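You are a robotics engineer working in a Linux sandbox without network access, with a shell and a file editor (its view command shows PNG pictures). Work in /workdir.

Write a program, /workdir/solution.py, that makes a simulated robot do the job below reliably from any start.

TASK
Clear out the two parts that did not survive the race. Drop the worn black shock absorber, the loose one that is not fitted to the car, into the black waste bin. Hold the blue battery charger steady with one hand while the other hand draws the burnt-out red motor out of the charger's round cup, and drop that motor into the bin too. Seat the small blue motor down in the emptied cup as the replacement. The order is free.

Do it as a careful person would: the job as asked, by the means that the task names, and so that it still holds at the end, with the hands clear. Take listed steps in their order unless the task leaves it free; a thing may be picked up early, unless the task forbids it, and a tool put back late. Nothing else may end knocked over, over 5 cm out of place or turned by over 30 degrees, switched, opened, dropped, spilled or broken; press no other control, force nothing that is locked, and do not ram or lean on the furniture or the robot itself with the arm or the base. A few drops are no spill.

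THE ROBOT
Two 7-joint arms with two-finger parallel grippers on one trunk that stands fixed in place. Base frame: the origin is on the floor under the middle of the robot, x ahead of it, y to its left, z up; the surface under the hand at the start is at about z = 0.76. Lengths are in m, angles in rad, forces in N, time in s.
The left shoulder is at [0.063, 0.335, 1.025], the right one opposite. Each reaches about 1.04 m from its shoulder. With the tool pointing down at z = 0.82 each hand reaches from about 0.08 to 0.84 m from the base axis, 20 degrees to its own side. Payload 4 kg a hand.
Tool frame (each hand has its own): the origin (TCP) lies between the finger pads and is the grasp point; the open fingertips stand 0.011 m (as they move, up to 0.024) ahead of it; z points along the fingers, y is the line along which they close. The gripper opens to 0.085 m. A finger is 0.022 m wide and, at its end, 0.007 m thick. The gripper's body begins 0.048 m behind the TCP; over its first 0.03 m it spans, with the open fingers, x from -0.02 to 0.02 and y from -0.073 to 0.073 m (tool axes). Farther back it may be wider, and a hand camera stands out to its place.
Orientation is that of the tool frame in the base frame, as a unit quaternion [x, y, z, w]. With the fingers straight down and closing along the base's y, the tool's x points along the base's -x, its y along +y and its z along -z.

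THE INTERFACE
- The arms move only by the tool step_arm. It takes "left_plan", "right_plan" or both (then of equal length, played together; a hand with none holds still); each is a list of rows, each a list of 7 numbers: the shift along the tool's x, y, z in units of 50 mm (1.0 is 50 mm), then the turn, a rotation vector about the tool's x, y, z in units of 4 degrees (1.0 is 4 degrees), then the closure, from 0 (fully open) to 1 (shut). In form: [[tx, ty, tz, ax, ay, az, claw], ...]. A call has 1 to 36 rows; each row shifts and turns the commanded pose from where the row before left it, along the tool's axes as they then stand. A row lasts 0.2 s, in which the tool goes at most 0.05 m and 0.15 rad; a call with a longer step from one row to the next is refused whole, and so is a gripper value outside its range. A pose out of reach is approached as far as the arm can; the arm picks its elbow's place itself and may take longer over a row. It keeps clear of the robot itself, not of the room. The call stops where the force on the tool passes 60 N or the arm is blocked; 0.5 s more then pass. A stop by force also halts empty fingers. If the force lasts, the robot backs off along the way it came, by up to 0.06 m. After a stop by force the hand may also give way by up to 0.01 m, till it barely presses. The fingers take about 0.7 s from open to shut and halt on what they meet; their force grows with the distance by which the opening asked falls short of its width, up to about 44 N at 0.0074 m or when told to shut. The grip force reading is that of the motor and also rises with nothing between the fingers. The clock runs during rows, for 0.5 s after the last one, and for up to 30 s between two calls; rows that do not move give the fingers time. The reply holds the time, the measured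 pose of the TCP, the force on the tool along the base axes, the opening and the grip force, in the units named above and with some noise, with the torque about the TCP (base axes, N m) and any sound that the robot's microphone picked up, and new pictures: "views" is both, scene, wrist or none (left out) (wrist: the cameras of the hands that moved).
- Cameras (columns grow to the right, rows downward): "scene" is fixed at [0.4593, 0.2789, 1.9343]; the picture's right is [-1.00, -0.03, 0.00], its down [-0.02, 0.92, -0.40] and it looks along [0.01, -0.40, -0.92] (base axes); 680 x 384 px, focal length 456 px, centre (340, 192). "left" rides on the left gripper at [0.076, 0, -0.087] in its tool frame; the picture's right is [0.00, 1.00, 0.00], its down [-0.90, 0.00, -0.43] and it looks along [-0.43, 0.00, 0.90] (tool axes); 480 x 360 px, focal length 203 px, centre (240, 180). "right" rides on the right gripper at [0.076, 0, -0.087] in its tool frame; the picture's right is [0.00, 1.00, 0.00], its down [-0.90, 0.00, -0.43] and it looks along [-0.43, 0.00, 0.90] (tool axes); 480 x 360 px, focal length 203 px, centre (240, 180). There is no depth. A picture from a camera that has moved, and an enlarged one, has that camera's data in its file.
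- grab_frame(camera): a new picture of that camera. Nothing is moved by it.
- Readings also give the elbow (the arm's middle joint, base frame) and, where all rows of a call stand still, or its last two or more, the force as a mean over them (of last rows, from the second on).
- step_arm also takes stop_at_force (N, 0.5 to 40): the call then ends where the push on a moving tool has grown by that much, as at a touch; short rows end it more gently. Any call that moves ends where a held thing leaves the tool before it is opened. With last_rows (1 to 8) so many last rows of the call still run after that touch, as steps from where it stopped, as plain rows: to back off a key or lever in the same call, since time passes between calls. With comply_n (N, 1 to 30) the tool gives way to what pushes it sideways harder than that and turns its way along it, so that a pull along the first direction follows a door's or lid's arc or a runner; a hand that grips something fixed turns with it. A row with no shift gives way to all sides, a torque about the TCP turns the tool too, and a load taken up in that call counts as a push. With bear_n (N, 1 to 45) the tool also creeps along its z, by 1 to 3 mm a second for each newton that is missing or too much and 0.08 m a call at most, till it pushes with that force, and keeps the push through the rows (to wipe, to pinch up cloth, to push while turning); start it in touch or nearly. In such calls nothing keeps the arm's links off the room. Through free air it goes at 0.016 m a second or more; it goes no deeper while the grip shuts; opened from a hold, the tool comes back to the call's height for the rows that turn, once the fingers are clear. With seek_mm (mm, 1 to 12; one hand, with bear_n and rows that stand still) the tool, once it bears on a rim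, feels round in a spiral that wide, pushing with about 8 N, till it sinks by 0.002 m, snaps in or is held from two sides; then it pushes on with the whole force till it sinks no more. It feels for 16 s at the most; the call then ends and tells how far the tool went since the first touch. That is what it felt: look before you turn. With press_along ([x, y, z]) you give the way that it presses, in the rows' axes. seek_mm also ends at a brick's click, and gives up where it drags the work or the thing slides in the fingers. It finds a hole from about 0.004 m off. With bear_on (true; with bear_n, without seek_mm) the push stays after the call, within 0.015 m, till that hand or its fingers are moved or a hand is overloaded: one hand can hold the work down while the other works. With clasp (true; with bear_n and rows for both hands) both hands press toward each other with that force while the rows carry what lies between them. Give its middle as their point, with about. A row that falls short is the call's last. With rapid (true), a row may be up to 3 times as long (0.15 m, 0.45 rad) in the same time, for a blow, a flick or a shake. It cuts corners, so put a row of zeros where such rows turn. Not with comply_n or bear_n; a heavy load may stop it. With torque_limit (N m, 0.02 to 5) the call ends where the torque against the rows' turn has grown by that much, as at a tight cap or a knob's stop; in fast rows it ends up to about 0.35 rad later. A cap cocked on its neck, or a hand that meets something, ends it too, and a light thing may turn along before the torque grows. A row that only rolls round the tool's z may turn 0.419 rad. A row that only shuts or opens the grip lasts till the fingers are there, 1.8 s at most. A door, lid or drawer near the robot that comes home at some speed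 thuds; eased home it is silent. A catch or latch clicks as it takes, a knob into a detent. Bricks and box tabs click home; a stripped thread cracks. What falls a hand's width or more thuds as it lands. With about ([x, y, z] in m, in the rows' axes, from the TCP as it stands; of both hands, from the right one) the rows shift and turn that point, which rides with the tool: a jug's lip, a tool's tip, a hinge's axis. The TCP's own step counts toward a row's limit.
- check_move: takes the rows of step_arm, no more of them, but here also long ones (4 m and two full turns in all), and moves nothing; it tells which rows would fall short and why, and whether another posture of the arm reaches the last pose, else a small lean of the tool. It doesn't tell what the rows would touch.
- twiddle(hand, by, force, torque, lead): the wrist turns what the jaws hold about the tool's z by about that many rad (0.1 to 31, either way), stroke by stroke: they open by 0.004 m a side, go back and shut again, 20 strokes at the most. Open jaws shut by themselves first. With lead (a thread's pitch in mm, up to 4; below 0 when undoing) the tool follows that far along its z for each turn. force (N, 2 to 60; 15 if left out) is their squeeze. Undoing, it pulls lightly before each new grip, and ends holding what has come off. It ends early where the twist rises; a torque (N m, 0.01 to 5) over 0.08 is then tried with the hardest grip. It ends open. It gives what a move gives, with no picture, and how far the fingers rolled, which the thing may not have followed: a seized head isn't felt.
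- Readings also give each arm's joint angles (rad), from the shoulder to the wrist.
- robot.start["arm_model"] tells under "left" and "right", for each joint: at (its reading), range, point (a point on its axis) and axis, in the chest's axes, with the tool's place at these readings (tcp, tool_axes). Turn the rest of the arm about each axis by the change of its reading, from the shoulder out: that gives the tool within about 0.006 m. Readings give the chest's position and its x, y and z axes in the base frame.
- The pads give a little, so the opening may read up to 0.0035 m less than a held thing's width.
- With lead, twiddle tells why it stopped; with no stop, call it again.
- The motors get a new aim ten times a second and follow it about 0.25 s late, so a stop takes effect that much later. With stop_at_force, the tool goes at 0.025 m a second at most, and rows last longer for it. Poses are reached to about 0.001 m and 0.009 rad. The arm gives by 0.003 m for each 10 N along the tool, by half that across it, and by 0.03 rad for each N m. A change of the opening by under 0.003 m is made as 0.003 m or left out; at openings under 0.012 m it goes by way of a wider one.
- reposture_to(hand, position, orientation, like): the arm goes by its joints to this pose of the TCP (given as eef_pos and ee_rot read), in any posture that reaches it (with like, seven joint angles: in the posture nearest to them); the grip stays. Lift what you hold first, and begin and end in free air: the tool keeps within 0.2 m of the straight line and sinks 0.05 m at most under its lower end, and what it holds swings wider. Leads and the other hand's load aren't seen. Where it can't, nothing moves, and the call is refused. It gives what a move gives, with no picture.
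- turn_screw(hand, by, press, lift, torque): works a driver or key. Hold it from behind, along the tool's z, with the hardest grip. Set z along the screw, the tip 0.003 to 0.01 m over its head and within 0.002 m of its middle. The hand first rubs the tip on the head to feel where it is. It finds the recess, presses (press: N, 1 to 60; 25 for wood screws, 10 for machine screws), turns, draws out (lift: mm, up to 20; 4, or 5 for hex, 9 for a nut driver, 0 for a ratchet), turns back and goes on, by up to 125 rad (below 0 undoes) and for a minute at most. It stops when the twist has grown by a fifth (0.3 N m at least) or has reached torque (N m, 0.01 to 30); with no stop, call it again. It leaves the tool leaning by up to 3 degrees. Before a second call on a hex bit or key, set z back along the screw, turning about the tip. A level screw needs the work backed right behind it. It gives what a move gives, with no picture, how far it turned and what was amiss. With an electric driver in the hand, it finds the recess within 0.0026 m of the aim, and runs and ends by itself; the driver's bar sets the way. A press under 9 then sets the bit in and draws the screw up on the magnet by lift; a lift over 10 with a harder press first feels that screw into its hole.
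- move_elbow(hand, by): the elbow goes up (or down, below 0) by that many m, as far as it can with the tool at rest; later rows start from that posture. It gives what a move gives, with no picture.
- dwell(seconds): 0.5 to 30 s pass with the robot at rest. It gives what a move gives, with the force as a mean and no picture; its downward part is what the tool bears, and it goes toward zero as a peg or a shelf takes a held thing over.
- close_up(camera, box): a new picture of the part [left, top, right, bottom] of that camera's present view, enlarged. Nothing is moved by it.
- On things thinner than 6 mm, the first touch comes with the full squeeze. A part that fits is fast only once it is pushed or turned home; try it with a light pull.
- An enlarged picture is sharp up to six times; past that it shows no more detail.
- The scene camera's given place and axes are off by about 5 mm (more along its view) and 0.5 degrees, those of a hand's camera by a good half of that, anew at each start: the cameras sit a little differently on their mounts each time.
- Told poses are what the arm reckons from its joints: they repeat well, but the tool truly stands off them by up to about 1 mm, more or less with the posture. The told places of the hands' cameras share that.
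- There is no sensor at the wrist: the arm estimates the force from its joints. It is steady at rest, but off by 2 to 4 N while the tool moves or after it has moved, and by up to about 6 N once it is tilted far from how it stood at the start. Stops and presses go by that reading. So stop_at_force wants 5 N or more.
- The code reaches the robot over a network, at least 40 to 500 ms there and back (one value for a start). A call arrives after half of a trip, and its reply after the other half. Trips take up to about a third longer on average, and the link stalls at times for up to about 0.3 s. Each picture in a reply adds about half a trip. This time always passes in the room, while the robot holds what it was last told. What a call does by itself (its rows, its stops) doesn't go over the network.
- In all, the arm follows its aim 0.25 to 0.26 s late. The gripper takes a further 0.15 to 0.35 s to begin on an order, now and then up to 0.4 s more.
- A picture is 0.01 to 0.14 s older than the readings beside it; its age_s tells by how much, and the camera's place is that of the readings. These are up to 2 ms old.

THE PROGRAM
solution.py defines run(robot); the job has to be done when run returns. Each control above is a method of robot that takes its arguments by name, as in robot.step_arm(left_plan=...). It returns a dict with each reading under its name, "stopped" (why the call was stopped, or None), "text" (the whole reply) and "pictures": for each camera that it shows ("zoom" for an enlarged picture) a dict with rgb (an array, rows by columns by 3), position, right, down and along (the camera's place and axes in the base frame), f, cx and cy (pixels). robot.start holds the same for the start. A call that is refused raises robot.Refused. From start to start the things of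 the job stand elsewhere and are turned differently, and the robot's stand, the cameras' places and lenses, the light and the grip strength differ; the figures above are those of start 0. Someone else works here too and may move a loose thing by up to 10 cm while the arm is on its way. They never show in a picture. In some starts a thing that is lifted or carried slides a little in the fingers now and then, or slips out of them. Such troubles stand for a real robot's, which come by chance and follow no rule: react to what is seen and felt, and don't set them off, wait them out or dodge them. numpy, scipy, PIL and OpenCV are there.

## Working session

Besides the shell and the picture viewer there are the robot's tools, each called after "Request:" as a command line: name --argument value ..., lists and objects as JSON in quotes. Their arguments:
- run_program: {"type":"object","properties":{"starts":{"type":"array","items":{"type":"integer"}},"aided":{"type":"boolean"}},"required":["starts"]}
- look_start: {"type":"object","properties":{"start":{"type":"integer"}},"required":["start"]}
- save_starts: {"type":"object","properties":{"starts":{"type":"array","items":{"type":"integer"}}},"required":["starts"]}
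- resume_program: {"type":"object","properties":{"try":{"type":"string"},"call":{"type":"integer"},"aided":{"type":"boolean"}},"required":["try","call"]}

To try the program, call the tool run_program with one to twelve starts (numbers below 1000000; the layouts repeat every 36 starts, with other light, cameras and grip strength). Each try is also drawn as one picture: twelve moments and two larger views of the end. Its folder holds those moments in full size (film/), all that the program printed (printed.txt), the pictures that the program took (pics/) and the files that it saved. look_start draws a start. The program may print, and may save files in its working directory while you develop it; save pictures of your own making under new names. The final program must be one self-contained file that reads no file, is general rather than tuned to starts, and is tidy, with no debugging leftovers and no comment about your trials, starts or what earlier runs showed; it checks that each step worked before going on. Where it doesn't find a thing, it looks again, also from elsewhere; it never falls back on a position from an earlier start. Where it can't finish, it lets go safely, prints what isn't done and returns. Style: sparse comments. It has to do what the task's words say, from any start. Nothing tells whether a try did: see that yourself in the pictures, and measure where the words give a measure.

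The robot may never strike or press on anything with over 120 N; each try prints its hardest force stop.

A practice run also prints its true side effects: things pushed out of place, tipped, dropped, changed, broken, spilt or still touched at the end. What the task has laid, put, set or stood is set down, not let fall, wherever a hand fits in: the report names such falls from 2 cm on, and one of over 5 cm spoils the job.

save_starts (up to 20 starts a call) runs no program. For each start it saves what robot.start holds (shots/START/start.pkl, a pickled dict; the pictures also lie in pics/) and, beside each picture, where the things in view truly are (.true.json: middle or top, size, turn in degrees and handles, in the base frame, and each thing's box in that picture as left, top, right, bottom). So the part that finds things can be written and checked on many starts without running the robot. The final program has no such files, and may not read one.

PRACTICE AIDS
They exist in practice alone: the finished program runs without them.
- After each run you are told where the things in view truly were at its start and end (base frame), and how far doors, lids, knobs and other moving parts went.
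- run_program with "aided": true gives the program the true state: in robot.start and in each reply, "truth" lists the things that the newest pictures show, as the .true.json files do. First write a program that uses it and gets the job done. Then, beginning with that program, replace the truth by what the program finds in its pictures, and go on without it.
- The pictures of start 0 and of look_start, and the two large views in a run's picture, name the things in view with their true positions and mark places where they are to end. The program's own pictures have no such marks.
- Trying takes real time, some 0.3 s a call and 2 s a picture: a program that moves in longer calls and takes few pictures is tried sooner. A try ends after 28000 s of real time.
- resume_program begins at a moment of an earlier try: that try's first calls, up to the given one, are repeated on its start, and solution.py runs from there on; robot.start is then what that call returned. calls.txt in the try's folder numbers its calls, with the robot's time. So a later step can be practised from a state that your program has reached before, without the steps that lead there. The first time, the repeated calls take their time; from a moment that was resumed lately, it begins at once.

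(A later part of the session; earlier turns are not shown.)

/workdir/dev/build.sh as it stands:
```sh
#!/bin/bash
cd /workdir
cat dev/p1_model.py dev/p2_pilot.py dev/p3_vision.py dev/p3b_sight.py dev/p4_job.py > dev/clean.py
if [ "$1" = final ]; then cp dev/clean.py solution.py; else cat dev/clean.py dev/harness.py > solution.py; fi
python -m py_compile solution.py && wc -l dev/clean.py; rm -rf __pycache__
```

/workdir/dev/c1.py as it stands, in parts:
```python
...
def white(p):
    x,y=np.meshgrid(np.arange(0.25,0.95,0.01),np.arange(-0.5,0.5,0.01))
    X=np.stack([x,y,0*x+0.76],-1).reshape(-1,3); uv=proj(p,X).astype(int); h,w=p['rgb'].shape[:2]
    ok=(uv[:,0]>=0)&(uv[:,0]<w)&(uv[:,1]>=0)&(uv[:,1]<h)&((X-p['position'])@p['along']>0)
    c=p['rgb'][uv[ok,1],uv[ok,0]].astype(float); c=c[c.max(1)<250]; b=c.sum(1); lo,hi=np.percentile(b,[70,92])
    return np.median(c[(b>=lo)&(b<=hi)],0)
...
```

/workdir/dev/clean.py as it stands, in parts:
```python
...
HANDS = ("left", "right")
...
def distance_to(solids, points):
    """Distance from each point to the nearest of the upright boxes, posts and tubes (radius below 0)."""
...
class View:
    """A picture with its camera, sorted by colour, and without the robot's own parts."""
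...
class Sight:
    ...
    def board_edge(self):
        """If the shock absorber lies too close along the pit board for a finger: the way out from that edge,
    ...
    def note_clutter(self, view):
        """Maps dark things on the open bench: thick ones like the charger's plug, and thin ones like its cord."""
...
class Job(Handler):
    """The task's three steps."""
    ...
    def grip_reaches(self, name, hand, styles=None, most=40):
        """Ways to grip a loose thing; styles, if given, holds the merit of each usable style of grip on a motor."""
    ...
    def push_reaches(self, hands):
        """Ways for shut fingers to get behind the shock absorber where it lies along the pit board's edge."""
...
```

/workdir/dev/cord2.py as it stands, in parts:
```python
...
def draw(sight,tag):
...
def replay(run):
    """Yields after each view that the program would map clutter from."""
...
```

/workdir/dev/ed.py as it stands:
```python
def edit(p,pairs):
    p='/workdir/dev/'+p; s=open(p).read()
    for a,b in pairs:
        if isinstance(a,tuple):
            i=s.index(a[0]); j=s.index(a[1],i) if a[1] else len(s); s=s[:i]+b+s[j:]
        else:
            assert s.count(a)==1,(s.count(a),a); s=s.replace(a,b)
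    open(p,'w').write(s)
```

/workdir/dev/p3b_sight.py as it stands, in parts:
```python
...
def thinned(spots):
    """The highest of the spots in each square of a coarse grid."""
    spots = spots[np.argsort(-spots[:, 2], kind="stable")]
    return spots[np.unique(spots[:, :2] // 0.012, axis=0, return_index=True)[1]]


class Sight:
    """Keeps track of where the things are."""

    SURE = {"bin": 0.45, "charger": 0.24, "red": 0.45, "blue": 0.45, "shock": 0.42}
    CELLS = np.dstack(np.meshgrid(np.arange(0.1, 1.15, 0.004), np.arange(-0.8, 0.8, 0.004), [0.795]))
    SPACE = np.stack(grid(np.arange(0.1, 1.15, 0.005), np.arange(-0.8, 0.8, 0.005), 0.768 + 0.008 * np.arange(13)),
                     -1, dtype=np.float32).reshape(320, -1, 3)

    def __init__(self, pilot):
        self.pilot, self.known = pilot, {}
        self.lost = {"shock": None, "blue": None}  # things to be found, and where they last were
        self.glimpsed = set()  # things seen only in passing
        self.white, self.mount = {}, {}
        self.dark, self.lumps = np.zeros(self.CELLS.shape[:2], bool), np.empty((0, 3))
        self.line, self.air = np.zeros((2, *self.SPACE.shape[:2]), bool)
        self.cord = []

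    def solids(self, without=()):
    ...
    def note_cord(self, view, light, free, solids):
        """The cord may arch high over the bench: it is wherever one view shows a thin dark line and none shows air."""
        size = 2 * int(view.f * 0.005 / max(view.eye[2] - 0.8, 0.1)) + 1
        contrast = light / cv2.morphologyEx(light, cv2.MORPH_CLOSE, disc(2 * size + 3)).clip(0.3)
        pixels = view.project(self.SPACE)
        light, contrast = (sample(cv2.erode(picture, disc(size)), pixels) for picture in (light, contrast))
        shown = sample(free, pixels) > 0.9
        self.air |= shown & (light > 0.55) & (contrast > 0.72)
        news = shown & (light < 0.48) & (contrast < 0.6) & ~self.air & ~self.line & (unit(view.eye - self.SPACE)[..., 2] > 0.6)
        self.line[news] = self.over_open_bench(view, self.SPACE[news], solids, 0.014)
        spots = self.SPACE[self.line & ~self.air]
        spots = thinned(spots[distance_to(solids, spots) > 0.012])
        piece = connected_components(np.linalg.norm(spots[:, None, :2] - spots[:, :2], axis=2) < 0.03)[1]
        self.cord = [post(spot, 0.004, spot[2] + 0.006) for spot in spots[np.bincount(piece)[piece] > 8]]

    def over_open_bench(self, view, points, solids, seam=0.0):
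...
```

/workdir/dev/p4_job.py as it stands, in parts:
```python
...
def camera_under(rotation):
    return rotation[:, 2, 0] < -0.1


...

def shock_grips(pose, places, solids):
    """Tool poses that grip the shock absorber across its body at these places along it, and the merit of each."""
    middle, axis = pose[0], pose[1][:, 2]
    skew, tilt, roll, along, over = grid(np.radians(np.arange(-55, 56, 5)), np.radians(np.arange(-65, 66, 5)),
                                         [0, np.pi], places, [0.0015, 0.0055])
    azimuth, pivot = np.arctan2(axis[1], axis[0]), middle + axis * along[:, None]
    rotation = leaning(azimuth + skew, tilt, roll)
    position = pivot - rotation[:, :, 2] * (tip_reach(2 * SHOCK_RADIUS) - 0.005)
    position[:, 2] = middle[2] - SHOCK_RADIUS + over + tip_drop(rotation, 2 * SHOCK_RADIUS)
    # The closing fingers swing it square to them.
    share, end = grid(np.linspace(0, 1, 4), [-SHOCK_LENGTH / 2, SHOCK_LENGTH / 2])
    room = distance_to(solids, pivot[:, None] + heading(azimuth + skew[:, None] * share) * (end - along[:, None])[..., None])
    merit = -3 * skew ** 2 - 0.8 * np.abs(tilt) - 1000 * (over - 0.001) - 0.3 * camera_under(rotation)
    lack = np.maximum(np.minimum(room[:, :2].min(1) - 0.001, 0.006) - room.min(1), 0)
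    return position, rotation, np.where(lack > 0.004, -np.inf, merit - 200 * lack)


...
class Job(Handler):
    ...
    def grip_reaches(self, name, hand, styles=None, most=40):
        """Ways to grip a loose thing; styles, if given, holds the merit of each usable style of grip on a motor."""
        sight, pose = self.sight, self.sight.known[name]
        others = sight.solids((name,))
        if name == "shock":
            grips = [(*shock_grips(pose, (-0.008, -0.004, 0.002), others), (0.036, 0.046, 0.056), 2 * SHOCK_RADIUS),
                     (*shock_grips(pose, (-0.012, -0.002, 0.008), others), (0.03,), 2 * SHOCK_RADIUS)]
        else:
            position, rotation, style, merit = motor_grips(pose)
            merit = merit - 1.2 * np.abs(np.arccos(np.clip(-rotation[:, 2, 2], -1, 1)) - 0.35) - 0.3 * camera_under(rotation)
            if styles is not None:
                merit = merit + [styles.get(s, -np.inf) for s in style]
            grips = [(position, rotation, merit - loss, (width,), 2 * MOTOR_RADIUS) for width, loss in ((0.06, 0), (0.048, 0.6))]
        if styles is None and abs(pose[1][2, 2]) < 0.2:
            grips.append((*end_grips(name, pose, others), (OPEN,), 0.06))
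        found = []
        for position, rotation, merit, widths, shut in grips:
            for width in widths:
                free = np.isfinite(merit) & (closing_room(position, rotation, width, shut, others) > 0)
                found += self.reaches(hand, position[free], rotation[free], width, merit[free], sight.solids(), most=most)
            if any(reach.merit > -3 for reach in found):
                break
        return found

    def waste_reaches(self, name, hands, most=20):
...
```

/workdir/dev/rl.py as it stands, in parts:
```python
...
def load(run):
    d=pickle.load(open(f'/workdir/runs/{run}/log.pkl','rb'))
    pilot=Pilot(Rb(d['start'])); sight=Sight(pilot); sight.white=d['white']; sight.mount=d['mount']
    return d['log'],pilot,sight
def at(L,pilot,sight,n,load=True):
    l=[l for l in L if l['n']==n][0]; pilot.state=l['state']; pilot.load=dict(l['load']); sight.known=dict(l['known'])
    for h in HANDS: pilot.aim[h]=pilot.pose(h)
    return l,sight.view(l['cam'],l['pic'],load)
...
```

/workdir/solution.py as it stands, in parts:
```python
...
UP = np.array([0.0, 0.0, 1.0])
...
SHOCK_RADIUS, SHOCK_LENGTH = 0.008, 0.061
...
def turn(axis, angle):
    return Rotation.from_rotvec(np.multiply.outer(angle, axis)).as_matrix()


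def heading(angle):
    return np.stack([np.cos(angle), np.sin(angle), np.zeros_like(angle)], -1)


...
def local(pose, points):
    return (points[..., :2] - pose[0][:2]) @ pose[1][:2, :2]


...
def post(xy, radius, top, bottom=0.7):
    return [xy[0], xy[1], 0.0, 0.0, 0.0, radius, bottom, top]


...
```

Request:
run_program --starts '[910131]'

```text
start 910131: the program ran to its end; ended at 223 s after 115 calls; force stops 0; side effects: none; picture: runs/067_start910131/film.png
truly, at the start (base frame, m): shock absorber middle [0.783, -0.101, 0.769], turned 3.0 degrees; waste bin middle [0.408, -0.281, 0.895], turned 65.0 degrees; battery charger middle [0.508, 0.066, 0.79], turned -38.0 degrees; electric motor middle [0.537, 0.014, 0.829], turned -38.0 degrees; electric motor middle [0.919, 0.164, 0.8], turned -56.0 degrees; charger motor cup top [0.537, 0.014, 0.802], turned -38.0 degrees; charger mode dial middle [0.439, 0.052, 0.81], turned to 0.0 degrees (shut 0.0, open 120.0)
truly, at the end (base frame, m): shock absorber middle [0.422, -0.3, 0.772], turned 119.0 degrees; waste bin middle [0.408, -0.281, 0.895], turned 65.0 degrees; battery charger middle [0.508, 0.066, 0.79], turned -38.0 degrees; electric motor middle [0.455, -0.279, 0.782], turned -72.0 degrees; electric motor middle [0.536, 0.015, 0.829], turned -91.0 degrees; charger motor cup top [0.537, 0.015, 0.802], turned -38.0 degrees; motor shaft middle [0.536, 0.015, 0.836], turned to 0.0 degrees (shut 0.0, open 360.0); front right car wheel middle [0.656, -0.177, 0.793], turned to -0.0 degrees (shut 0.0, open 360.0); right steering hub middle [0.659, -0.193, 0.792], turned to -0.0 degrees (shut -18.0, open 18.0); charger mode dial middle [0.439, 0.052, 0.81], turned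 to 0.0 degrees (shut 0.0, open 120.0); front suspension arm middle [0.651, -0.212, 0.782], turned to -0.0 degrees (shut 0.0, open 6.0); upper washers drawer middle [0.93, 0.319, 1.008], slid to 0.0 (shut 0.0, open 0.125); charger start key middle [0.478, 0.02, 0.802], slid to -0.0 (shut 0.0, open 0.002); battery charger cord middle [0.701, 0.066, 0.79]; left steering hub middle [0.65, -0.311, 0.792], turned to -0.0 degrees (shut -18.0, open 18.0); front suspension arm middle [0.645, -0.291, 0.782], turned to -0.0 degrees (shut 0.0, open 6.0)
truly, parts that move: charger mode dial turns from 0 (shut) to 120 (open) degrees: 0 at the start, 0 to 0 on the way, 0 at the end; motor shaft turns from 0 (shut) to 360 (open) degrees: -0 at the start, -0.2 to -0 on the way, 0 at the end; charger start key slides from 0 (shut) to 2 (open) mm: -0 at the start, -0 to -0 on the way, -0 at the end; front right car wheel turns from 0 (shut) to 360 (open) degrees: -0 at the start, -0 to -0 on the way, -0 at the end; right steering hub turns from -18 (shut) to 18 (open) degrees: -0 at the start, -0 to -0 on the way, -0 at the end; front suspension arm turns from 0 (shut) to 6 (open) degrees: -0 at the start, -0 to -0 on the way, -0 at the end; front left car wheel turns from 0 (shut) to 360 (open) degrees: -0 at the start, -0 to -0 on the way, -0 at the end; front suspension arm turns from 0 (shut) to 6 (open) degrees: -0 at the start, -0 to -0 on the way, -0 at the end
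Done: the shock absorber and the red motor are in the bin, and the blue motor is in the cup.
```

```bash
cd /workdir; cp dev/final_052.py solution.py; grep -n -i -A28 "discard shock" runs/067_start910131/dbg.txt | cut -c1-160; cat dev/cord2.py; grep -n "pinch" runs/065_start900095/dbg.txt runs/027_start15/dbg.txt -B3 -A3| cut -c1-170 | grep -i "shock\|pinch\|!!" | head -40
```

```text
33:discard shock t=79
34- pick_up shock t=79
35-  close_in shock t=79
36-   search shock t=79
37-    forget shock pic16
38-    look_down_on [0.797 -0.104 0.793] t=79
39-     -> right
40-    = shock pic19 [0.782 -0.099 0.768] ax[1.00 -0.02 -0.00]
41-   !! NoWay no hand can get at the shock absorber
42-  push_out  t=85
43-   close_in shock t=85
44-    come_to l [0.815 -0.103 0.791] az1 t45v w0 m-3.0 t=85
45-     park right t=89
46-    = shock pic21 [0.786 -0.100 0.768] ax[1.00 0.00 -0.00]
47-    come_to l [0.819 -0.104 0.791] az1 t45v w0 m-3.4 t=101
48-   = shock pic23 [0.736 -0.091 0.768] ax[1.00 -0.05 -0.00]
49-  close_in shock t=112
50-   come_to r [0.730 -0.091 0.787] az-3 t5 w36 m1.0 t=112
51-    park left t=123
52-   = shock pic25 [0.734 -0.090 0.768] ax[1.00 -0.04 0.00]
53-   lumps 4 [0.828 0.052 0.795] [0.840 0.060 0.795] cords 118
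54-   come_to r [0.733 -0.089 0.787] az-12 t10 w46 m1.2 t=133
55-  pinch r [0.733 -0.089 0.787] az-12 t10 w46 m1.2 t=142
56-   -> width 0.0160
57- throw_away  t=150
58-  carry  t=150
59-   -> [0.407 -0.280 1.100] tilt 0
60-  = bin pic29 [0.410 -0.280 0.760] yaw0
61-  lower_into_bin  t=157
import sys,time; sys.path.insert(0,'/workdir/dev')
from rl import *
def draw(sight,tag):
    b=sight.known['bench']; im=np.full((330,300,3),255,np.uint8)
    def P(xy): q=local(b,np.atleast_2d(xy)); return np.int32(np.c_[(0.25-q[:,1])*600,(0.1-q[:,0])*600])
    for n,pose in sight.known.items():
        for cx,cy,yaw,hx,hy,r,lo,hi in SOLIDS[n](pose):
            if hi<0.77 or lo>0.9: continue
            if hx: cv2.polylines(im,[P(placed(upright(cx,cy,0,yaw),[(-hx,-hy),(hx,-hy),(hx,hy),(-hx,hy)]))],True,(150,150,150))
            else: cv2.circle(im,tuple(P([cx,cy])[0].tolist()),int(abs(r)*600),(150,150,150))
    for p in sight.lumps: cv2.circle(im,tuple(P(p[:2])[0].tolist()),12,(200,0,200),1)
    for p in sight.cord:
        c=cv2.applyColorMap(np.uint8([[np.clip((p[7]-0.76)/0.11,0,1)*255]]),cv2.COLORMAP_JET)[0,0].tolist()
        cv2.circle(im,tuple(P(p[:2])[0].tolist()),3,c,-1)
    cv2.putText(im,f'{tag} n{len(sight.cord)}',(3,14),0,0.5,(0,0,0),1); return im
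def replay(run):
    """Yields after each view that the program would map clutter from."""
    L,pilot,sight=load(run); first=[l for l in L if 'bench' in l['known']][0]
    for i,l in enumerate(L[:-1]):
        if l['zoom']: continue
        if 'bench' not in l['known']:
            _,v=at(L,pilot,sight,l['n']); sight.known={k:p for k,p in first['known'].items() if k in('bench','bin','charger')}; sight.note_clutter(v); continue
        if l['cam']=='scene' or not L[i+1]['zoom'] or l['held'][1]: continue
        _,v=at(L,pilot,sight,l['n'])
        nxt=[m for m in L[i+1:] if not m['zoom']]
        if nxt:
            if 'charger' in nxt[0]['known'] and 'charger' in sight.known: sight.note('charger',nxt[0]['known']['charger'])
            sight.known=dict(nxt[0]['known'])
        t=time.time(); sight.note_clutter(v)
        yield l,pilot,sight,time.time()-t
if __name__=='__main__':
  rows=[]
  for run in sys.argv[1:]:
    ims=[];k=None
    for l,pilot,sight,dt in replay(run):
        ims.append(draw(sight,f"{run[9:]}({int(run[9:])%36}) {l['n']}"))
        if k is None and 'shock' in sight.known and 'red' not in sight.known: k=len(ims)-1
    print(run,len(ims),round(dt,2))
    rows+=[ims[k or 0],ims[-1]]
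  while len(rows)%6: rows.append(rows[0]*0)
  cv2.imwrite('/workdir/v/y.png',np.vstack([np.hstack(rows[i:i+6]) for i in range(0,len(rows),6)]))
runs/065_start900095/dbg.txt-20-   = shock pic10 [0.896 -0.146 0.768] ax[-0.10 -1.00 0.00]
runs/065_start900095/dbg.txt:22:  pinch l [0.678 0.066 0.827] az-107 t5v w22 m6.0 t=43
runs/065_start900095/dbg.txt:28:  pinch r [0.564 -0.013 0.849] az110 t20 w60 m1.6 t=62
runs/065_start900095/dbg.txt-48-   = shock pic24 [0.883 -0.127 0.781] ax[-0.19 -0.98 0.00]
runs/065_start900095/dbg.txt:51:  pinch r [0.876 -0.125 0.804] az44 t45 w30 m-3.2 t=124
runs/065_start900095/dbg.txt-53-   !! Trouble the grip missed the shock absorber
runs/065_start900095/dbg.txt:61:  pinch l [0.853 0.106 0.822] az10 t25 w60 m2.4 t=158
runs/065_start900095/dbg.txt-87-   = shock pic44 [0.856 -0.172 0.773] ax[-0.29 -0.96 0.00]
runs/065_start900095/dbg.txt:89:  pinch r [0.852 -0.169 0.797] az33 t25 w56 m-3.9 t=206
runs/065_start900095/dbg.txt-91-   !! Trouble the grip missed the shock absorber
runs/065_start900095/dbg.txt-92-discard shock t=217
runs/065_start900095/dbg.txt-99-   = shock pic50 [0.856 -0.183 0.773] ax[-0.82 -0.57 0.00]
runs/065_start900095/dbg.txt:101:  pinch r [0.842 -0.183 0.792] az-5 t40 w36 m-1.9 t=238
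runs/027_start15/dbg.txt-17-   = shock pic9 [0.783 -0.100 0.768] ax[1.00 -0.02 0.00] err[-0.1 1.2 -1.0] true yaw3 tilt55
runs/027_start15/dbg.txt:19:  pinch r [0.756 -0.103 0.792] az24 t25 w30 m-1.5 t=35
runs/027_start15/dbg.txt-20-   !! Trouble the grip missed the shock absorber
runs/027_start15/dbg.txt:27:  pinch l [0.474 0.140 0.827] az-128 t5v w22 m6.5 t=63
runs/027_start15/dbg.txt:33:  pinch r [0.534 0.013 0.849] az40 t20 w60 m1.6 t=81
runs/027_start15/dbg.txt:47:  pinch l [0.914 0.166 0.821] az-10 t30 w60 m2.2 t=130
runs/027_start15/dbg.txt-83-   = shock pic38 [0.787 -0.101 0.768] ax[1.00 0.01 0.00] err[-0.8 1.7 0.0] true yaw7 tilt36
runs/027_start15/dbg.txt:85:  pinch r [0.762 -0.107 0.792] az41 t25 w30 m-4.6 t=206
runs/027_start15/dbg.txt-86-   !! Trouble the grip missed the shock absorber
runs/027_start15/dbg.txt-87-discard shock t=217
runs/027_start15/dbg.txt-88- pick_up shock t=217
runs/027_start15/dbg.txt-101-   = shock pic48 [0.726 -0.106 0.768] ax[0.99 0.10 0.00] err[0.1 -0.5 0.0] true yaw12 tilt36
runs/027_start15/dbg.txt:103:  pinch r [0.720 -0.106 0.791] az1 t5v w36 m-0.5 t=258
```

```bash
cd /workdir; cat > dev/q30.py <<'E'
import sys,time; sys.path.insert(0,'/workdir/dev')
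from cord2 import *
run=sys.argv[1]
for l,pilot,sight,dt in replay(run):
    if not('shock' in sight.known and 'red' not in sight.known): continue
    job=Job.__new__(Job); job.pilot,job.sight,job.failed=pilot,sight,[]
    base=sight.known['shock']; print(l['n'],base[0].round(3),len(sight.cord))
    if base[0][0]<0.77: break
    cv2.imwrite('/workdir/v/y.png',cv2.resize(draw(sight,'x'),None,fx=2,fy=2))
    for dx in (0,0.004,0.008,0.012,0.02,0.04,0.06):
      for dy in (0,-0.002):
        sight.known['shock']=(np.array([0.783+dx,-0.101+dy,0.768]),base[1])
        e=sight.board_edge()
        d=distance_to(sight.cord, sight.known["shock"][0] + np.outer(np.linspace(0.3, 1.1, 15), e[1])).min() if e else None
        R=job.push_reaches(HANDS)
        print(dx,dy,'cord',d,[(h,sum(r.hand==h for r in R),round(max([r.merit for r in R if r.hand==h],default=-99),1)) for h in HANDS])
    sight.known['shock']=base
E
python dev/q30.py 067_start910131
```

```text
18 [ 0.782 -0.099  0.768] 98
0 0 cord 0.04835514 [('left', 3, np.float64(-3.9)), ('right', 24, np.float64(-3.3))]
0 -0.002 cord 0.0499397 [('left', 2, np.float64(-3.6)), ('right', 23, np.float64(-3.1))]
0.004 0 cord 0.046703074 [('left', 3, np.float64(-3.9)), ('right', 23, np.float64(-3.8))]
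0.004 -0.002 cord 0.04833928 [('left', 2, np.float64(-4.5)), ('right', 23, np.float64(-3.3))]
0.008 0 cord 0.045155123 [('left', 4, np.float64(-4.9)), ('right', 26, np.float64(-4.1))]
0.008 -0.002 cord 0.046842817 [('left', 3, np.float64(-4.7)), ('right', 25, np.float64(-3.7))]
0.012 0 cord 0.043721456 [('left', 4, np.float64(-5.7)), ('right', 26, np.float64(-4.4))]
0.012 -0.002 cord 0.0454598 [('left', 3, np.float64(-5.5)), ('right', 25, np.float64(-3.9))]
0.02 0 cord 0.041239623 [('left', 4, np.float64(-6.3)), ('right', 24, np.float64(-4.9))]
0.02 -0.002 cord 0.043073267 [('left', 3, np.float64(-6.1)), ('right', 23, np.float64(-4.5))]
0.04 0 cord 0.03727338 [('left', 2, np.float64(-8.2)), ('right', 23, np.float64(-4.3))]
0.04 -0.002 cord 0.039049186 [('left', 2, np.float64(-7.7)), ('right', 22, np.float64(-3.9))]
0.06 0 cord 0.033041734 [('left', 0, -99), ('right', 22, np.float64(-1.5))]
0.06 -0.002 cord 0.035021394 [('left', 0, -99), ('right', 22, np.float64(-1.3))]
20 [ 0.786 -0.1    0.768] 98
0 0 cord 0.04835514 [('left', 3, np.float64(-3.6)), ('right', 24, np.float64(-3.3))]
0 -0.002 cord 0.0499397 [('left', 2, np.float64(-3.3)), ('right', 23, np.float64(-3.1))]
0.004 0 cord 0.046703074 [('left', 3, np.float64(-3.6)), ('right', 23, np.float64(-3.8))]
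0.004 -0.002 cord 0.04833928 [('left', 2, np.float64(-4.2)), ('right', 23, np.float64(-3.3))]
0.008 0 cord 0.045155123 [('left', 4, np.float64(-4.6)), ('right', 26, np.float64(-4.1))]
0.008 -0.002 cord 0.046842817 [('left', 3, np.float64(-4.4)), ('right', 25, np.float64(-3.7))]
0.012 0 cord 0.043721456 [('left', 4, np.float64(-5.4)), ('right', 26, np.float64(-4.5))]
0.012 -0.002 cord 0.0454598 [('left', 3, np.float64(-5.2)), ('right', 25, np.float64(-4.0))]
0.02 0 cord 0.041239623 [('left', 4, np.float64(-6.1)), ('right', 24, np.float64(-4.9))]
0.02 -0.002 cord 0.043073267 [('left', 3, np.float64(-5.9)), ('right', 23, np.float64(-4.5))]
0.04 0 cord 0.03727338 [('left', 2, np.float64(-7.9)), ('right', 23, np.float64(-4.3))]
0.04 -0.002 cord 0.039049186 [('left', 2, np.float64(-7.4)), ('right', 22, np.float64(-3.9))]
0.06 0 cord 0.033041734 [('left', 0, -99), ('right', 22, np.float64(-1.6))]
0.06 -0.002 cord 0.035021394 [('left', 0, -99), ('right', 22, np.float64(-1.3))]
22 [ 0.736 -0.091  0.768] 98
```

```bash
cd /workdir; cat > dev/q31.py <<'E'
import sys,time,json; sys.path.insert(0,'/workdir/dev')
from cord2 import *
L,pilot,sight=load('067_start910131')
l,_=at(L,pilot,sight,20); known=dict(l['known'])
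d='/workdir/runs/066_start910131/pics/'
ims=[]
for n in '008_left 015_left 021_left 036_right 066_right 073_right 092_left 118_right 125_right 130_right'.split():
    j=json.load(open(d+n+'.json')); pic={k:np.array(j[k]) for k in('position','right','down','along')}; pic.update(f=j['f'],cx=j['cx'],cy=j['cy'],rgb=cv2.imread(d+n+'.png')[:,:,::-1].copy())
    v=View(pic,sight.white[n[4:]],np.array([[0,0,3.]]),np.array([0.01]))
    sight.known=dict(known)
    sight.known['shock']=(np.array([0.783 if n<'1' else 0.791,-0.101,0.768]),known['shock'][1])
    if n>'1': del sight.known['blue']
    sight.note_clutter(v); e=sight.board_edge()
    dd=distance_to(sight.cord, sight.known["shock"][0] + np.outer(np.linspace(0.3, 1.1, 15), e[1])).min()
    job=Job.__new__(Job); job.pilot,job.sight,job.failed=pilot,sight,[]
    print(n,len(sight.cord),len(sight.lumps),dd,len(job.push_reaches(HANDS)),[ (h,[ (r.width,round(r.merit,1)) for r in job.grip_reaches('shock',h)][:2]) for h in HANDS]); ims.append(draw(sight,n))
cv2.imwrite('/workdir/v/y.png',np.vstack([np.hstack(ims[:5]),np.hstack(ims[5:])]))
E
python dev/q31.py
```

```text
008_left 90 7 0.055521533 27 [('left', []), ('right', [])]
015_left 153 7 0.055521533 27 [('left', []), ('right', [])]
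021_left 163 7 0.055521533 27 [('left', []), ('right', [])]
036_right 171 36 0.055521533 27 [('left', []), ('right', [])]
066_right 170 36 0.031706586 27 [('left', []), ('right', [])]
073_right 182 34 0.030401561 27 [('left', []), ('right', [])]
092_left 202 34 0.030401561 27 [('left', []), ('right', [])]
118_right 201 34 0.02713155 30 [('left', []), ('right', [])]
125_right 204 34 -0.0025673155 0 [('left', []), ('right', [])]
130_right 202 34 -0.0025673155 0 [('left', []), ('right', [])]
```

View /workdir/v/y.png

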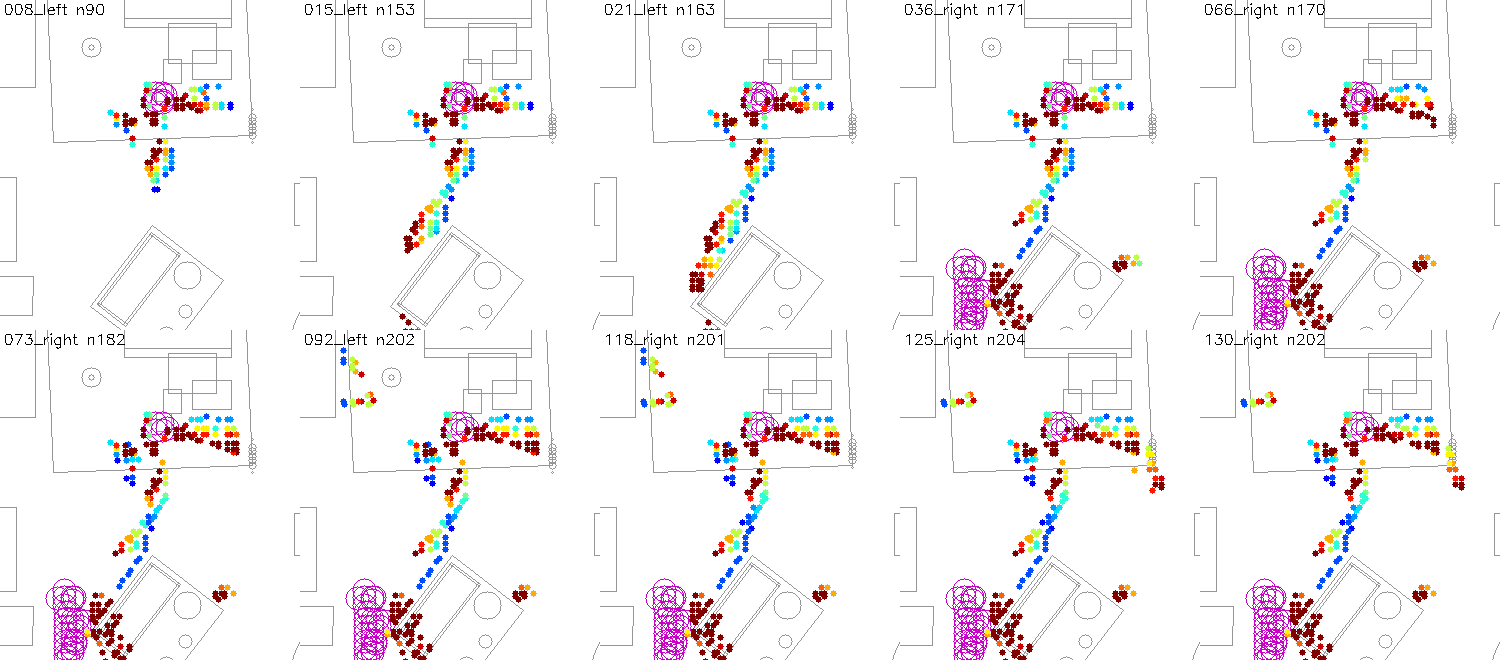

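```bash
cd /workdir/dev; mkdir -p old/v066; cp p*.py old/v066/; cat > /tmp/e1.py <<'E'
from ed import edit
edit('p3b_sight.py',[
('''class Sight:
''','''def strands(spots):
    """Posts for those of the spots that hang together in long pieces."""
    spots = thinned(spots)
    piece = connected_components(np.linalg.norm(spots[:, None, :2] - spots[:, :2], axis=2) < 0.03)[1]
    return [post(spot, 0.004, spot[2] + 0.006) for spot in spots[np.bincount(piece)[piece] > 8]]


class Sight:
'''),
('''        self.cord = []
''','''        self.cord, self.lying_cord = [], []
'''),
('''        spots = thinned(spots[distance_to(solids, spots) > 0.012])
        piece = connected_components(np.linalg.norm(spots[:, None, :2] - spots[:, :2], axis=2) < 0.03)[1]
        self.cord = [post(spot, 0.004, spot[2] + 0.006) for spot in spots[np.bincount(piece)[piece] > 8]]
''','''        spots = spots[distance_to(solids, spots) > 0.012]
        self.cord, self.lying_cord = strands(spots), strands(spots[spots[:, 2] < 0.78])
'''),
])
edit('p4_job.py',[
('''def shock_grips(pose, places, solids):
    """Tool poses that grip the shock absorber across its body at these places along it, and the merit of each."""
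''','''def shock_grips(pose, solids):
    """Tool poses that grip the shock absorber across its body, and the merit of each."""
'''),
('''[0, np.pi], places, [0.0015, 0.0055])''','''[0, np.pi], [-0.008, -0.004, 0.002], [0.0015, 0.0055])'''),
('''    room = distance_to(solids, pivot[:, None] + heading(azimuth + skew[:, None] * share) * (end - along[:, None])[..., None])
    merit = -3 * skew ** 2 - 0.8 * np.abs(tilt) - 1000 * (over - 0.001) - 0.3 * camera_under(rotation)
    lack = np.maximum(np.minimum(room[:, :2].min(1) - 0.001, 0.006) - room.min(1), 0)
    return position, rotation, np.where(lack > 0.004, -np.inf, merit - 200 * lack)
''','''    beside = [[*solid[:7], 2.0] for solid in solids if solid[6] < middle[2] < solid[7] + 0.0045]
    room = distance_to(beside, pivot[:, None] + heading(azimuth + skew[:, None] * share) * (end - along[:, None])[..., None])
    lack = np.maximum(np.minimum(room[:, :2].min(1) - 0.001, 0.006) - room.min(1), 0)
    merit = (-3 * skew ** 2 - 8 * np.maximum(np.abs(skew) - 0.65, 0) - 400 * lack
             - 0.8 * np.abs(tilt) - 1000 * (over - 0.001) - 0.3 * camera_under(rotation))
    return position, rotation, np.where(lack > 0.008, -np.inf, merit)
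'''),
('''            grips = [(*shock_grips(pose, (-0.008, -0.004, 0.002), others), (0.036, 0.046, 0.056), 2 * SHOCK_RADIUS),
                     (*shock_grips(pose, (-0.012, -0.002, 0.008), others), (0.03,), 2 * SHOCK_RADIUS)]
''','''            grips = [(*shock_grips(pose, others), (0.036, 0.046, 0.056), 2 * SHOCK_RADIUS)]
'''),
('''distance_to(sight.cord, sight.known["shock"][0] + np.outer''','''distance_to(sight.lying_cord, sight.known["shock"][0] + np.outer'''),
])
E
PYTHONPATH=. python /tmp/e1.py; cd ..; dev/build.sh; cp dev/final_052.py solution.py
sed -i 's/distance_to(sight.cord, sight.known/distance_to(sight.lying_cord, sight.known/' dev/q31.py; python dev/q31.py
cat > dev/q32.py <<'E'
import sys,time; sys.path.insert(0,'/workdir/dev')
from cord2 import *
rng=np.random.default_rng(0)
def desc(r,pose):
    z=r.rotation[:,2]; ax=pose[1][:,2]; y=r.rotation[:,1]
    sk=np.degrees(np.arcsin(min(1,abs(y@ax))))
    return f"{r.hand[0]} sk{sk:.0f} t{np.degrees(np.arccos(min(1,-z[2]))):.0f} w{r.width*1000:.0f} m{r.merit:.1f}"
for run in sys.argv[1:]:
    run=run.rstrip('/').split('/')[-1]
    try:
      done=False
      for l,pilot,sight,dt in replay(run):
        if not('shock' in sight.known and abs(sight.known['shock'][1][2,2])<0.2): continue
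        if np.linalg.norm(l['pic']['position']-sight.known['shock'][0])>0.25: continue
        job=Job.__new__(Job); job.pilot,job.sight,job.failed=pilot,sight,[]
        pilot.busy=None
        base=sight.known['shock']; out=[]
        for k in range(3):
            pose=(base[0]+np.r_[rng.normal(size=2)*0.0015*(k>0),0],turn(UP,rng.normal()*0.05*(k>0))@base[1]); sight.known['shock']=pose
            R=job.waste_reaches('shock',HANDS)
            out.append(desc(max(R,key=lambda r:r.merit),pose) if R else 'none'+('(any)' if any(job.grip_reaches('shock',h) for h in HANDS) else '(push)' if job.push_reaches(HANDS) else '(!!!)'))
        print(int(run.split('start')[1])%36,run,local(sight.known['bench'],base[0]).round(3),' | '.join(out),flush=True); done=True
        break
      if not done: print(run,'no view')
    except Exception as e: print(run,'ERR',repr(e))
E
ls -d runs/0{29,30,33,34,56,65}*/ | wc -l; (python dev/q32.py $(ls -d runs/0{29,30,56}*/) > /tmp/a.txt &  python dev/q32.py $(ls -d runs/0{33,34,65}*/) > /tmp/b.txt; wait); cat /tmp/a.txt /tmp/b.txt | sort -n
```

```text
1913 dev/clean.py
008_left 90 7 0.055521533 27 [('left', []), ('right', [])]
015_left 153 7 0.055521533 27 [('left', []), ('right', [])]
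021_left 163 7 0.055521533 27 [('left', []), ('right', [])]
036_right 171 36 0.055521533 27 [('left', []), ('right', [])]
066_right 170 36 0.047957364 27 [('left', []), ('right', [])]
073_right 182 34 0.044507165 27 [('left', []), ('right', [])]
092_left 202 34 0.044507165 27 [('left', []), ('right', [])]
118_right 201 34 0.041029073 30 [('left', []), ('right', [])]
125_right 204 34 0.041029073 30 [('left', []), ('right', [])]
130_right 202 34 0.041029073 30 [('left', []), ('right', [])]
64
0 033_start144 [-0.057 -0.154] r sk25 t35 w36 m-0.0 | r sk25 t35 w46 m-0.0 | r sk30 t30 w46 m-0.1
1 033_start145 [-0.057 -0.154] r sk20 t30 w46 m0.3 | r sk20 t30 w46 m0.3 | r sk25 t30 w36 m0.1
2 033_start146 [-0.056 -0.154] l sk30 t40 w36 m-0.7 | l sk25 t45 w36 m-0.7 | l sk25 t45 w36 m-0.5
3 029_start111 [-0.055 -0.155] r sk15 t30 w36 m0.2 | r sk15 t30 w36 m0.1 | r sk20 t30 w46 m0.2
3 065_start900003 [-0.056 -0.155] r sk15 t30 w36 m0.2 | r sk15 t30 w36 m0.3 | r sk15 t30 w36 m0.2
4 029_start112 [-0.054 -0.153] r sk35 t40 w36 m-1.7 | r sk30 t40 w36 m-1.0 | r sk35 t40 w36 m-1.3
4 034_start148 [-0.055 -0.154] r sk35 t40 w36 m-1.3 | r sk35 t40 w36 m-1.3 | r sk40 t40 w46 m-2.1
5 033_start149 [-0.056 -0.154] l sk35 t55 w36 m-1.2 | l sk35 t50 w36 m-0.9 | l sk35 t50 w36 m-1.1
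6 029_start114 [-0.058 -0.154] r sk30 t35 w56 m-0.1 | r sk30 t35 w46 m-0.2 | r sk30 t35 w56 m0.0
6 034_start150 [-0.056 -0.155] r sk30 t35 w56 m-0.1 | r sk30 t35 w56 m-0.0 | r sk25 t35 w46 m0.0
7 033_start151 [-0.056 -0.153] r sk30 t40 w36 m-0.5 | r sk35 t40 w56 m-0.5 | r sk35 t40 w36 m-0.8
8 029_start116 [-0.055 -0.151] r sk0 t0 w56 m-2.0 | r sk0 t0 w56 m-2.0 | r sk0 t0 w56 m-2.0
8 034_start152 [-0.055 -0.154] l sk0 t0 w56 m-2.1 | l sk0 t0 w56 m-2.1 | l sk0 t0 w56 m-2.1
8 065_start900008 [-0.055 -0.155] r sk0 t0 w56 m-2.0 | r sk0 t0 w56 m-2.0 | r sk0 t0 w56 m-2.0
9 034_start153 [-0.057 -0.155] r sk30 t35 w56 m-0.3 | r sk30 t35 w56 m-0.2 | r sk30 t35 w36 m-0.4
10 034_start154 [-0.053 -0.155] r sk25 t35 w36 m-0.4 | r sk25 t35 w36 m-0.6 | r sk25 t35 w36 m-0.4
10 056_start900010 [-0.058 -0.154] r sk25 t35 w36 m-0.2 | r sk20 t35 w36 m-0.2 | r sk25 t35 w36 m-0.4
11 029_start119 [-0.055 -0.151] r sk35 t45 w36 m-0.9 | r sk40 t45 w46 m-2.0 | r sk35 t45 w36 m-1.3
11 034_start155 [-0.054 -0.151] r sk35 t45 w36 m-1.1 | r sk30 t40 w36 m-1.3 | r sk35 t45 w46 m-0.8
12 029_start120 [-0.055 -0.153] r sk25 t30 w56 m0.3 | r sk25 t30 w56 m0.4 | r sk25 t30 w56 m0.3
13 029_start121 [-0.055 -0.153] r sk40 t45 w46 m-2.7 | r sk40 t40 w46 m-3.3 | r sk45 t40 w46 m-3.4
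13 034_start157 [-0.056 -0.155] l sk90 t40 w85 m-2.0 | r sk35 t45 w36 m-2.0 | l sk90 t45 w85 m-2.1
13 056_start900013 [-0.06  -0.153] r sk40 t40 w46 m-2.2 | r sk35 t40 w36 m-1.5 | r sk45 t40 w46 m-3.2
14 029_start122 [-0.056 -0.154] r sk20 t30 w46 m0.2 | r sk25 t30 w56 m0.1 | r sk20 t30 w36 m0.1
15 029_start123 [-0.107 -0.178] none(push) | none(push) | none(push)
15 034_start159 [-0.104 -0.177] none(push) | none(push) | none(push)
16 029_start124 [-0.057 -0.155] r sk25 t30 w56 m0.3 | r sk25 t30 w56 m0.3 | r sk30 t30 w56 m-0.0
16 056_start900016 [-0.055 -0.154] r sk25 t30 w56 m0.3 | r sk20 t30 w56 m0.4 | r sk25 t30 w56 m0.3
17 029_start125 [-0.056 -0.152] l sk0 t0 w56 m0.1 | l sk5 t0 w56 m0.1 | l sk0 t0 w56 m0.1
17 034_start161 [-0.056 -0.151] l sk0 t0 w56 m0.1 | l sk0 t0 w56 m0.1 | l sk0 t0 w56 m0.1
18 029_start126 [-0.055 -0.155] r sk25 t35 w36 m-0.8 | r sk30 t35 w36 m-0.9 | r sk30 t40 w36 m-0.8
19 030_start127 [-0.057 -0.155] r sk30 t30 w56 m0.1 | r sk30 t30 w56 m0.1 | r sk30 t30 w36 m-0.2
20 030_start128 [-0.054 -0.153] r sk25 t30 w46 m-0.2 | r sk25 t30 w46 m-0.3 | r sk25 t30 w56 m-0.1
21 030_start129 [-0.054 -0.153] r sk25 t35 w46 m-0.2 | r sk30 t30 w56 m-0.3 | r sk25 t35 w46 m-0.2
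21 056_start900021 [-0.055 -0.154] r sk30 t30 w56 m-0.2 | r sk30 t30 w56 m-0.2 | r sk20 t35 w46 m0.0
22 030_start130 [-0.058 -0.154] r sk30 t30 w56 m0.1 | r sk30 t30 w56 m0.1 | r sk30 t30 w56 m-0.0
23 030_start131 [-0.056 -0.154] r sk40 t45 w46 m-2.1 | r sk40 t45 w46 m-2.3 | r sk35 t45 w36 m-1.5
23 034_start167 [-0.054 -0.154] l sk90 t50 w85 m-2.3 | l sk90 t50 w85 m-2.4 | l sk90 t55 w85 m-2.2
23 056_start763619 [-0.057 -0.156] r sk35 t45 w36 m-1.6 | r sk35 t45 w36 m-3.8 | r sk35 t45 w36 m-1.5
23 056_start900023 [-0.059 -0.156] r sk35 t45 w36 m-1.5 | r sk35 t45 w36 m-1.4 | r sk35 t45 w36 m-1.4
23 065_start900023 [-0.059 -0.156] r sk35 t45 w36 m-1.3 | r sk35 t40 w36 m-1.1 | r sk40 t45 w46 m-2.0
23 065_start900059 [-0.053 -0.153] r sk40 t45 w46 m-3.2 | r sk40 t45 w46 m-3.6 | r sk35 t45 w36 m-1.9
23 065_start900095 [-0.055 -0.154] r sk35 t45 w36 m-1.9 | r sk35 t45 w36 m-2.1 | r sk35 t45 w36 m-2.1
23 065_start900131 [-0.056 -0.153] r sk40 t45 w46 m-2.1 | r sk40 t45 w46 m-2.1 | r sk35 t45 w36 m-1.5
23 065_start900167 [-0.057 -0.154] r sk40 t45 w46 m-2.0 | r sk30 t45 w36 m-1.0 | r sk35 t45 w36 m-1.3
24 030_start132 [-0.055 -0.153] l sk30 t50 w36 m-0.9 | r sk25 t40 w36 m-1.0 | l sk30 t45 w36 m-0.8
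25 030_start133 [-0.055 -0.154] r sk35 t40 w36 m-1.7 | r sk30 t40 w36 m-1.4 | r sk40 t45 w46 m-3.3
25 056_start900025 [-0.057 -0.154] r sk35 t40 w36 m-1.4 | r sk35 t40 w36 m-1.4 | r sk30 t40 w36 m-1.2
26 030_start134 [-0.056 -0.156] r sk30 t30 w46 m-0.1 | r sk25 t30 w46 m0.1 | r sk25 t30 w36 m-0.1
27 030_start135 [-0.054 -0.154] r sk35 t40 w36 m-1.1 | r sk35 t40 w36 m-1.0 | r sk35 t40 w36 m-1.0
27 033_start171 [-0.057 -0.154] r sk35 t40 w36 m-1.0 | r sk35 t40 w36 m-1.1 | r sk35 t40 w46 m-0.7
27 034_start207 [-0.056 -0.155] r sk35 t40 w36 m-0.9 | r sk35 t40 w36 m-0.9 | r sk35 t40 w36 m-1.1
28 030_start136 [-0.056 -0.156] r sk30 t35 w56 m-0.1 | r sk30 t35 w56 m-0.1 | r sk25 t35 w36 m-0.1
29 030_start137 [-0.055 -0.155] l sk25 t25 w56 m0.5 | l sk25 t25 w56 m0.4 | l sk25 t25 w56 m0.4
29 033_start173 [-0.055 -0.154] l sk25 t25 w56 m0.5 | l sk25 t25 w56 m0.3 | l sk25 t25 w56 m0.5
30 030_start138 [-0.056 -0.157] r sk25 t35 w36 m-0.1 | r sk25 t35 w36 m-0.0 | r sk30 t35 w46 m-0.2
31 033_start139 [-0.057 -0.154] r sk30 t40 w46 m-0.6 | r sk30 t40 w46 m-0.6 | r sk25 t40 w36 m-0.5
31 065_start900031 [-0.056 -0.154] r sk30 t40 w46 m-0.6 | r sk25 t40 w36 m-0.5 | r sk30 t40 w46 m-0.5
32 033_start140 [-0.057 -0.155] r sk25 t35 w36 m-0.2 | r sk25 t35 w46 m0.1 | r sk25 t35 w36 m-0.1
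33 033_start141 [-0.055 -0.154] l sk30 t40 w36 m-0.6 | l sk30 t40 w36 m-0.7 | l sk30 t45 w36 m-0.8
34 033_start142 [-0.056 -0.155] l sk30 t45 w36 m-0.8 | l sk30 t45 w36 m-0.8 | l sk30 t45 w36 m-0.8
35 033_start143 [-0.057 -0.154] l sk90 t60 w85 m-2.7 | l sk90 t60 w85 m-2.7 | l sk90 t60 w85 m-2.7
35 034_start179 [-0.055 -0.154] l sk90 t60 w85 m-2.5 | l sk90 t60 w85 m-2.4 | l sk90 t60 w85 m-2.5
35 056_start900035 [-0.054 -0.155] l sk90 t60 w85 m-2.6 | l sk90 t65 w85 m-2.8 | l sk90 t55 w85 m-2.6
```

```bash
cd /workdir; dev/build.sh final; cp solution.py dev/final_068.py; python - <<'E'
print([910008+36*(20+i)+L for i,L in enumerate([15,23,15,23,13,23,15,35,25,4,11,27])])
E
```

```text
1913 dev/clean.py
[910743, 910787, 910815, 910859, 910885, 910931, 910959, 911015, 911041, 911056, 911099, 911151]
```

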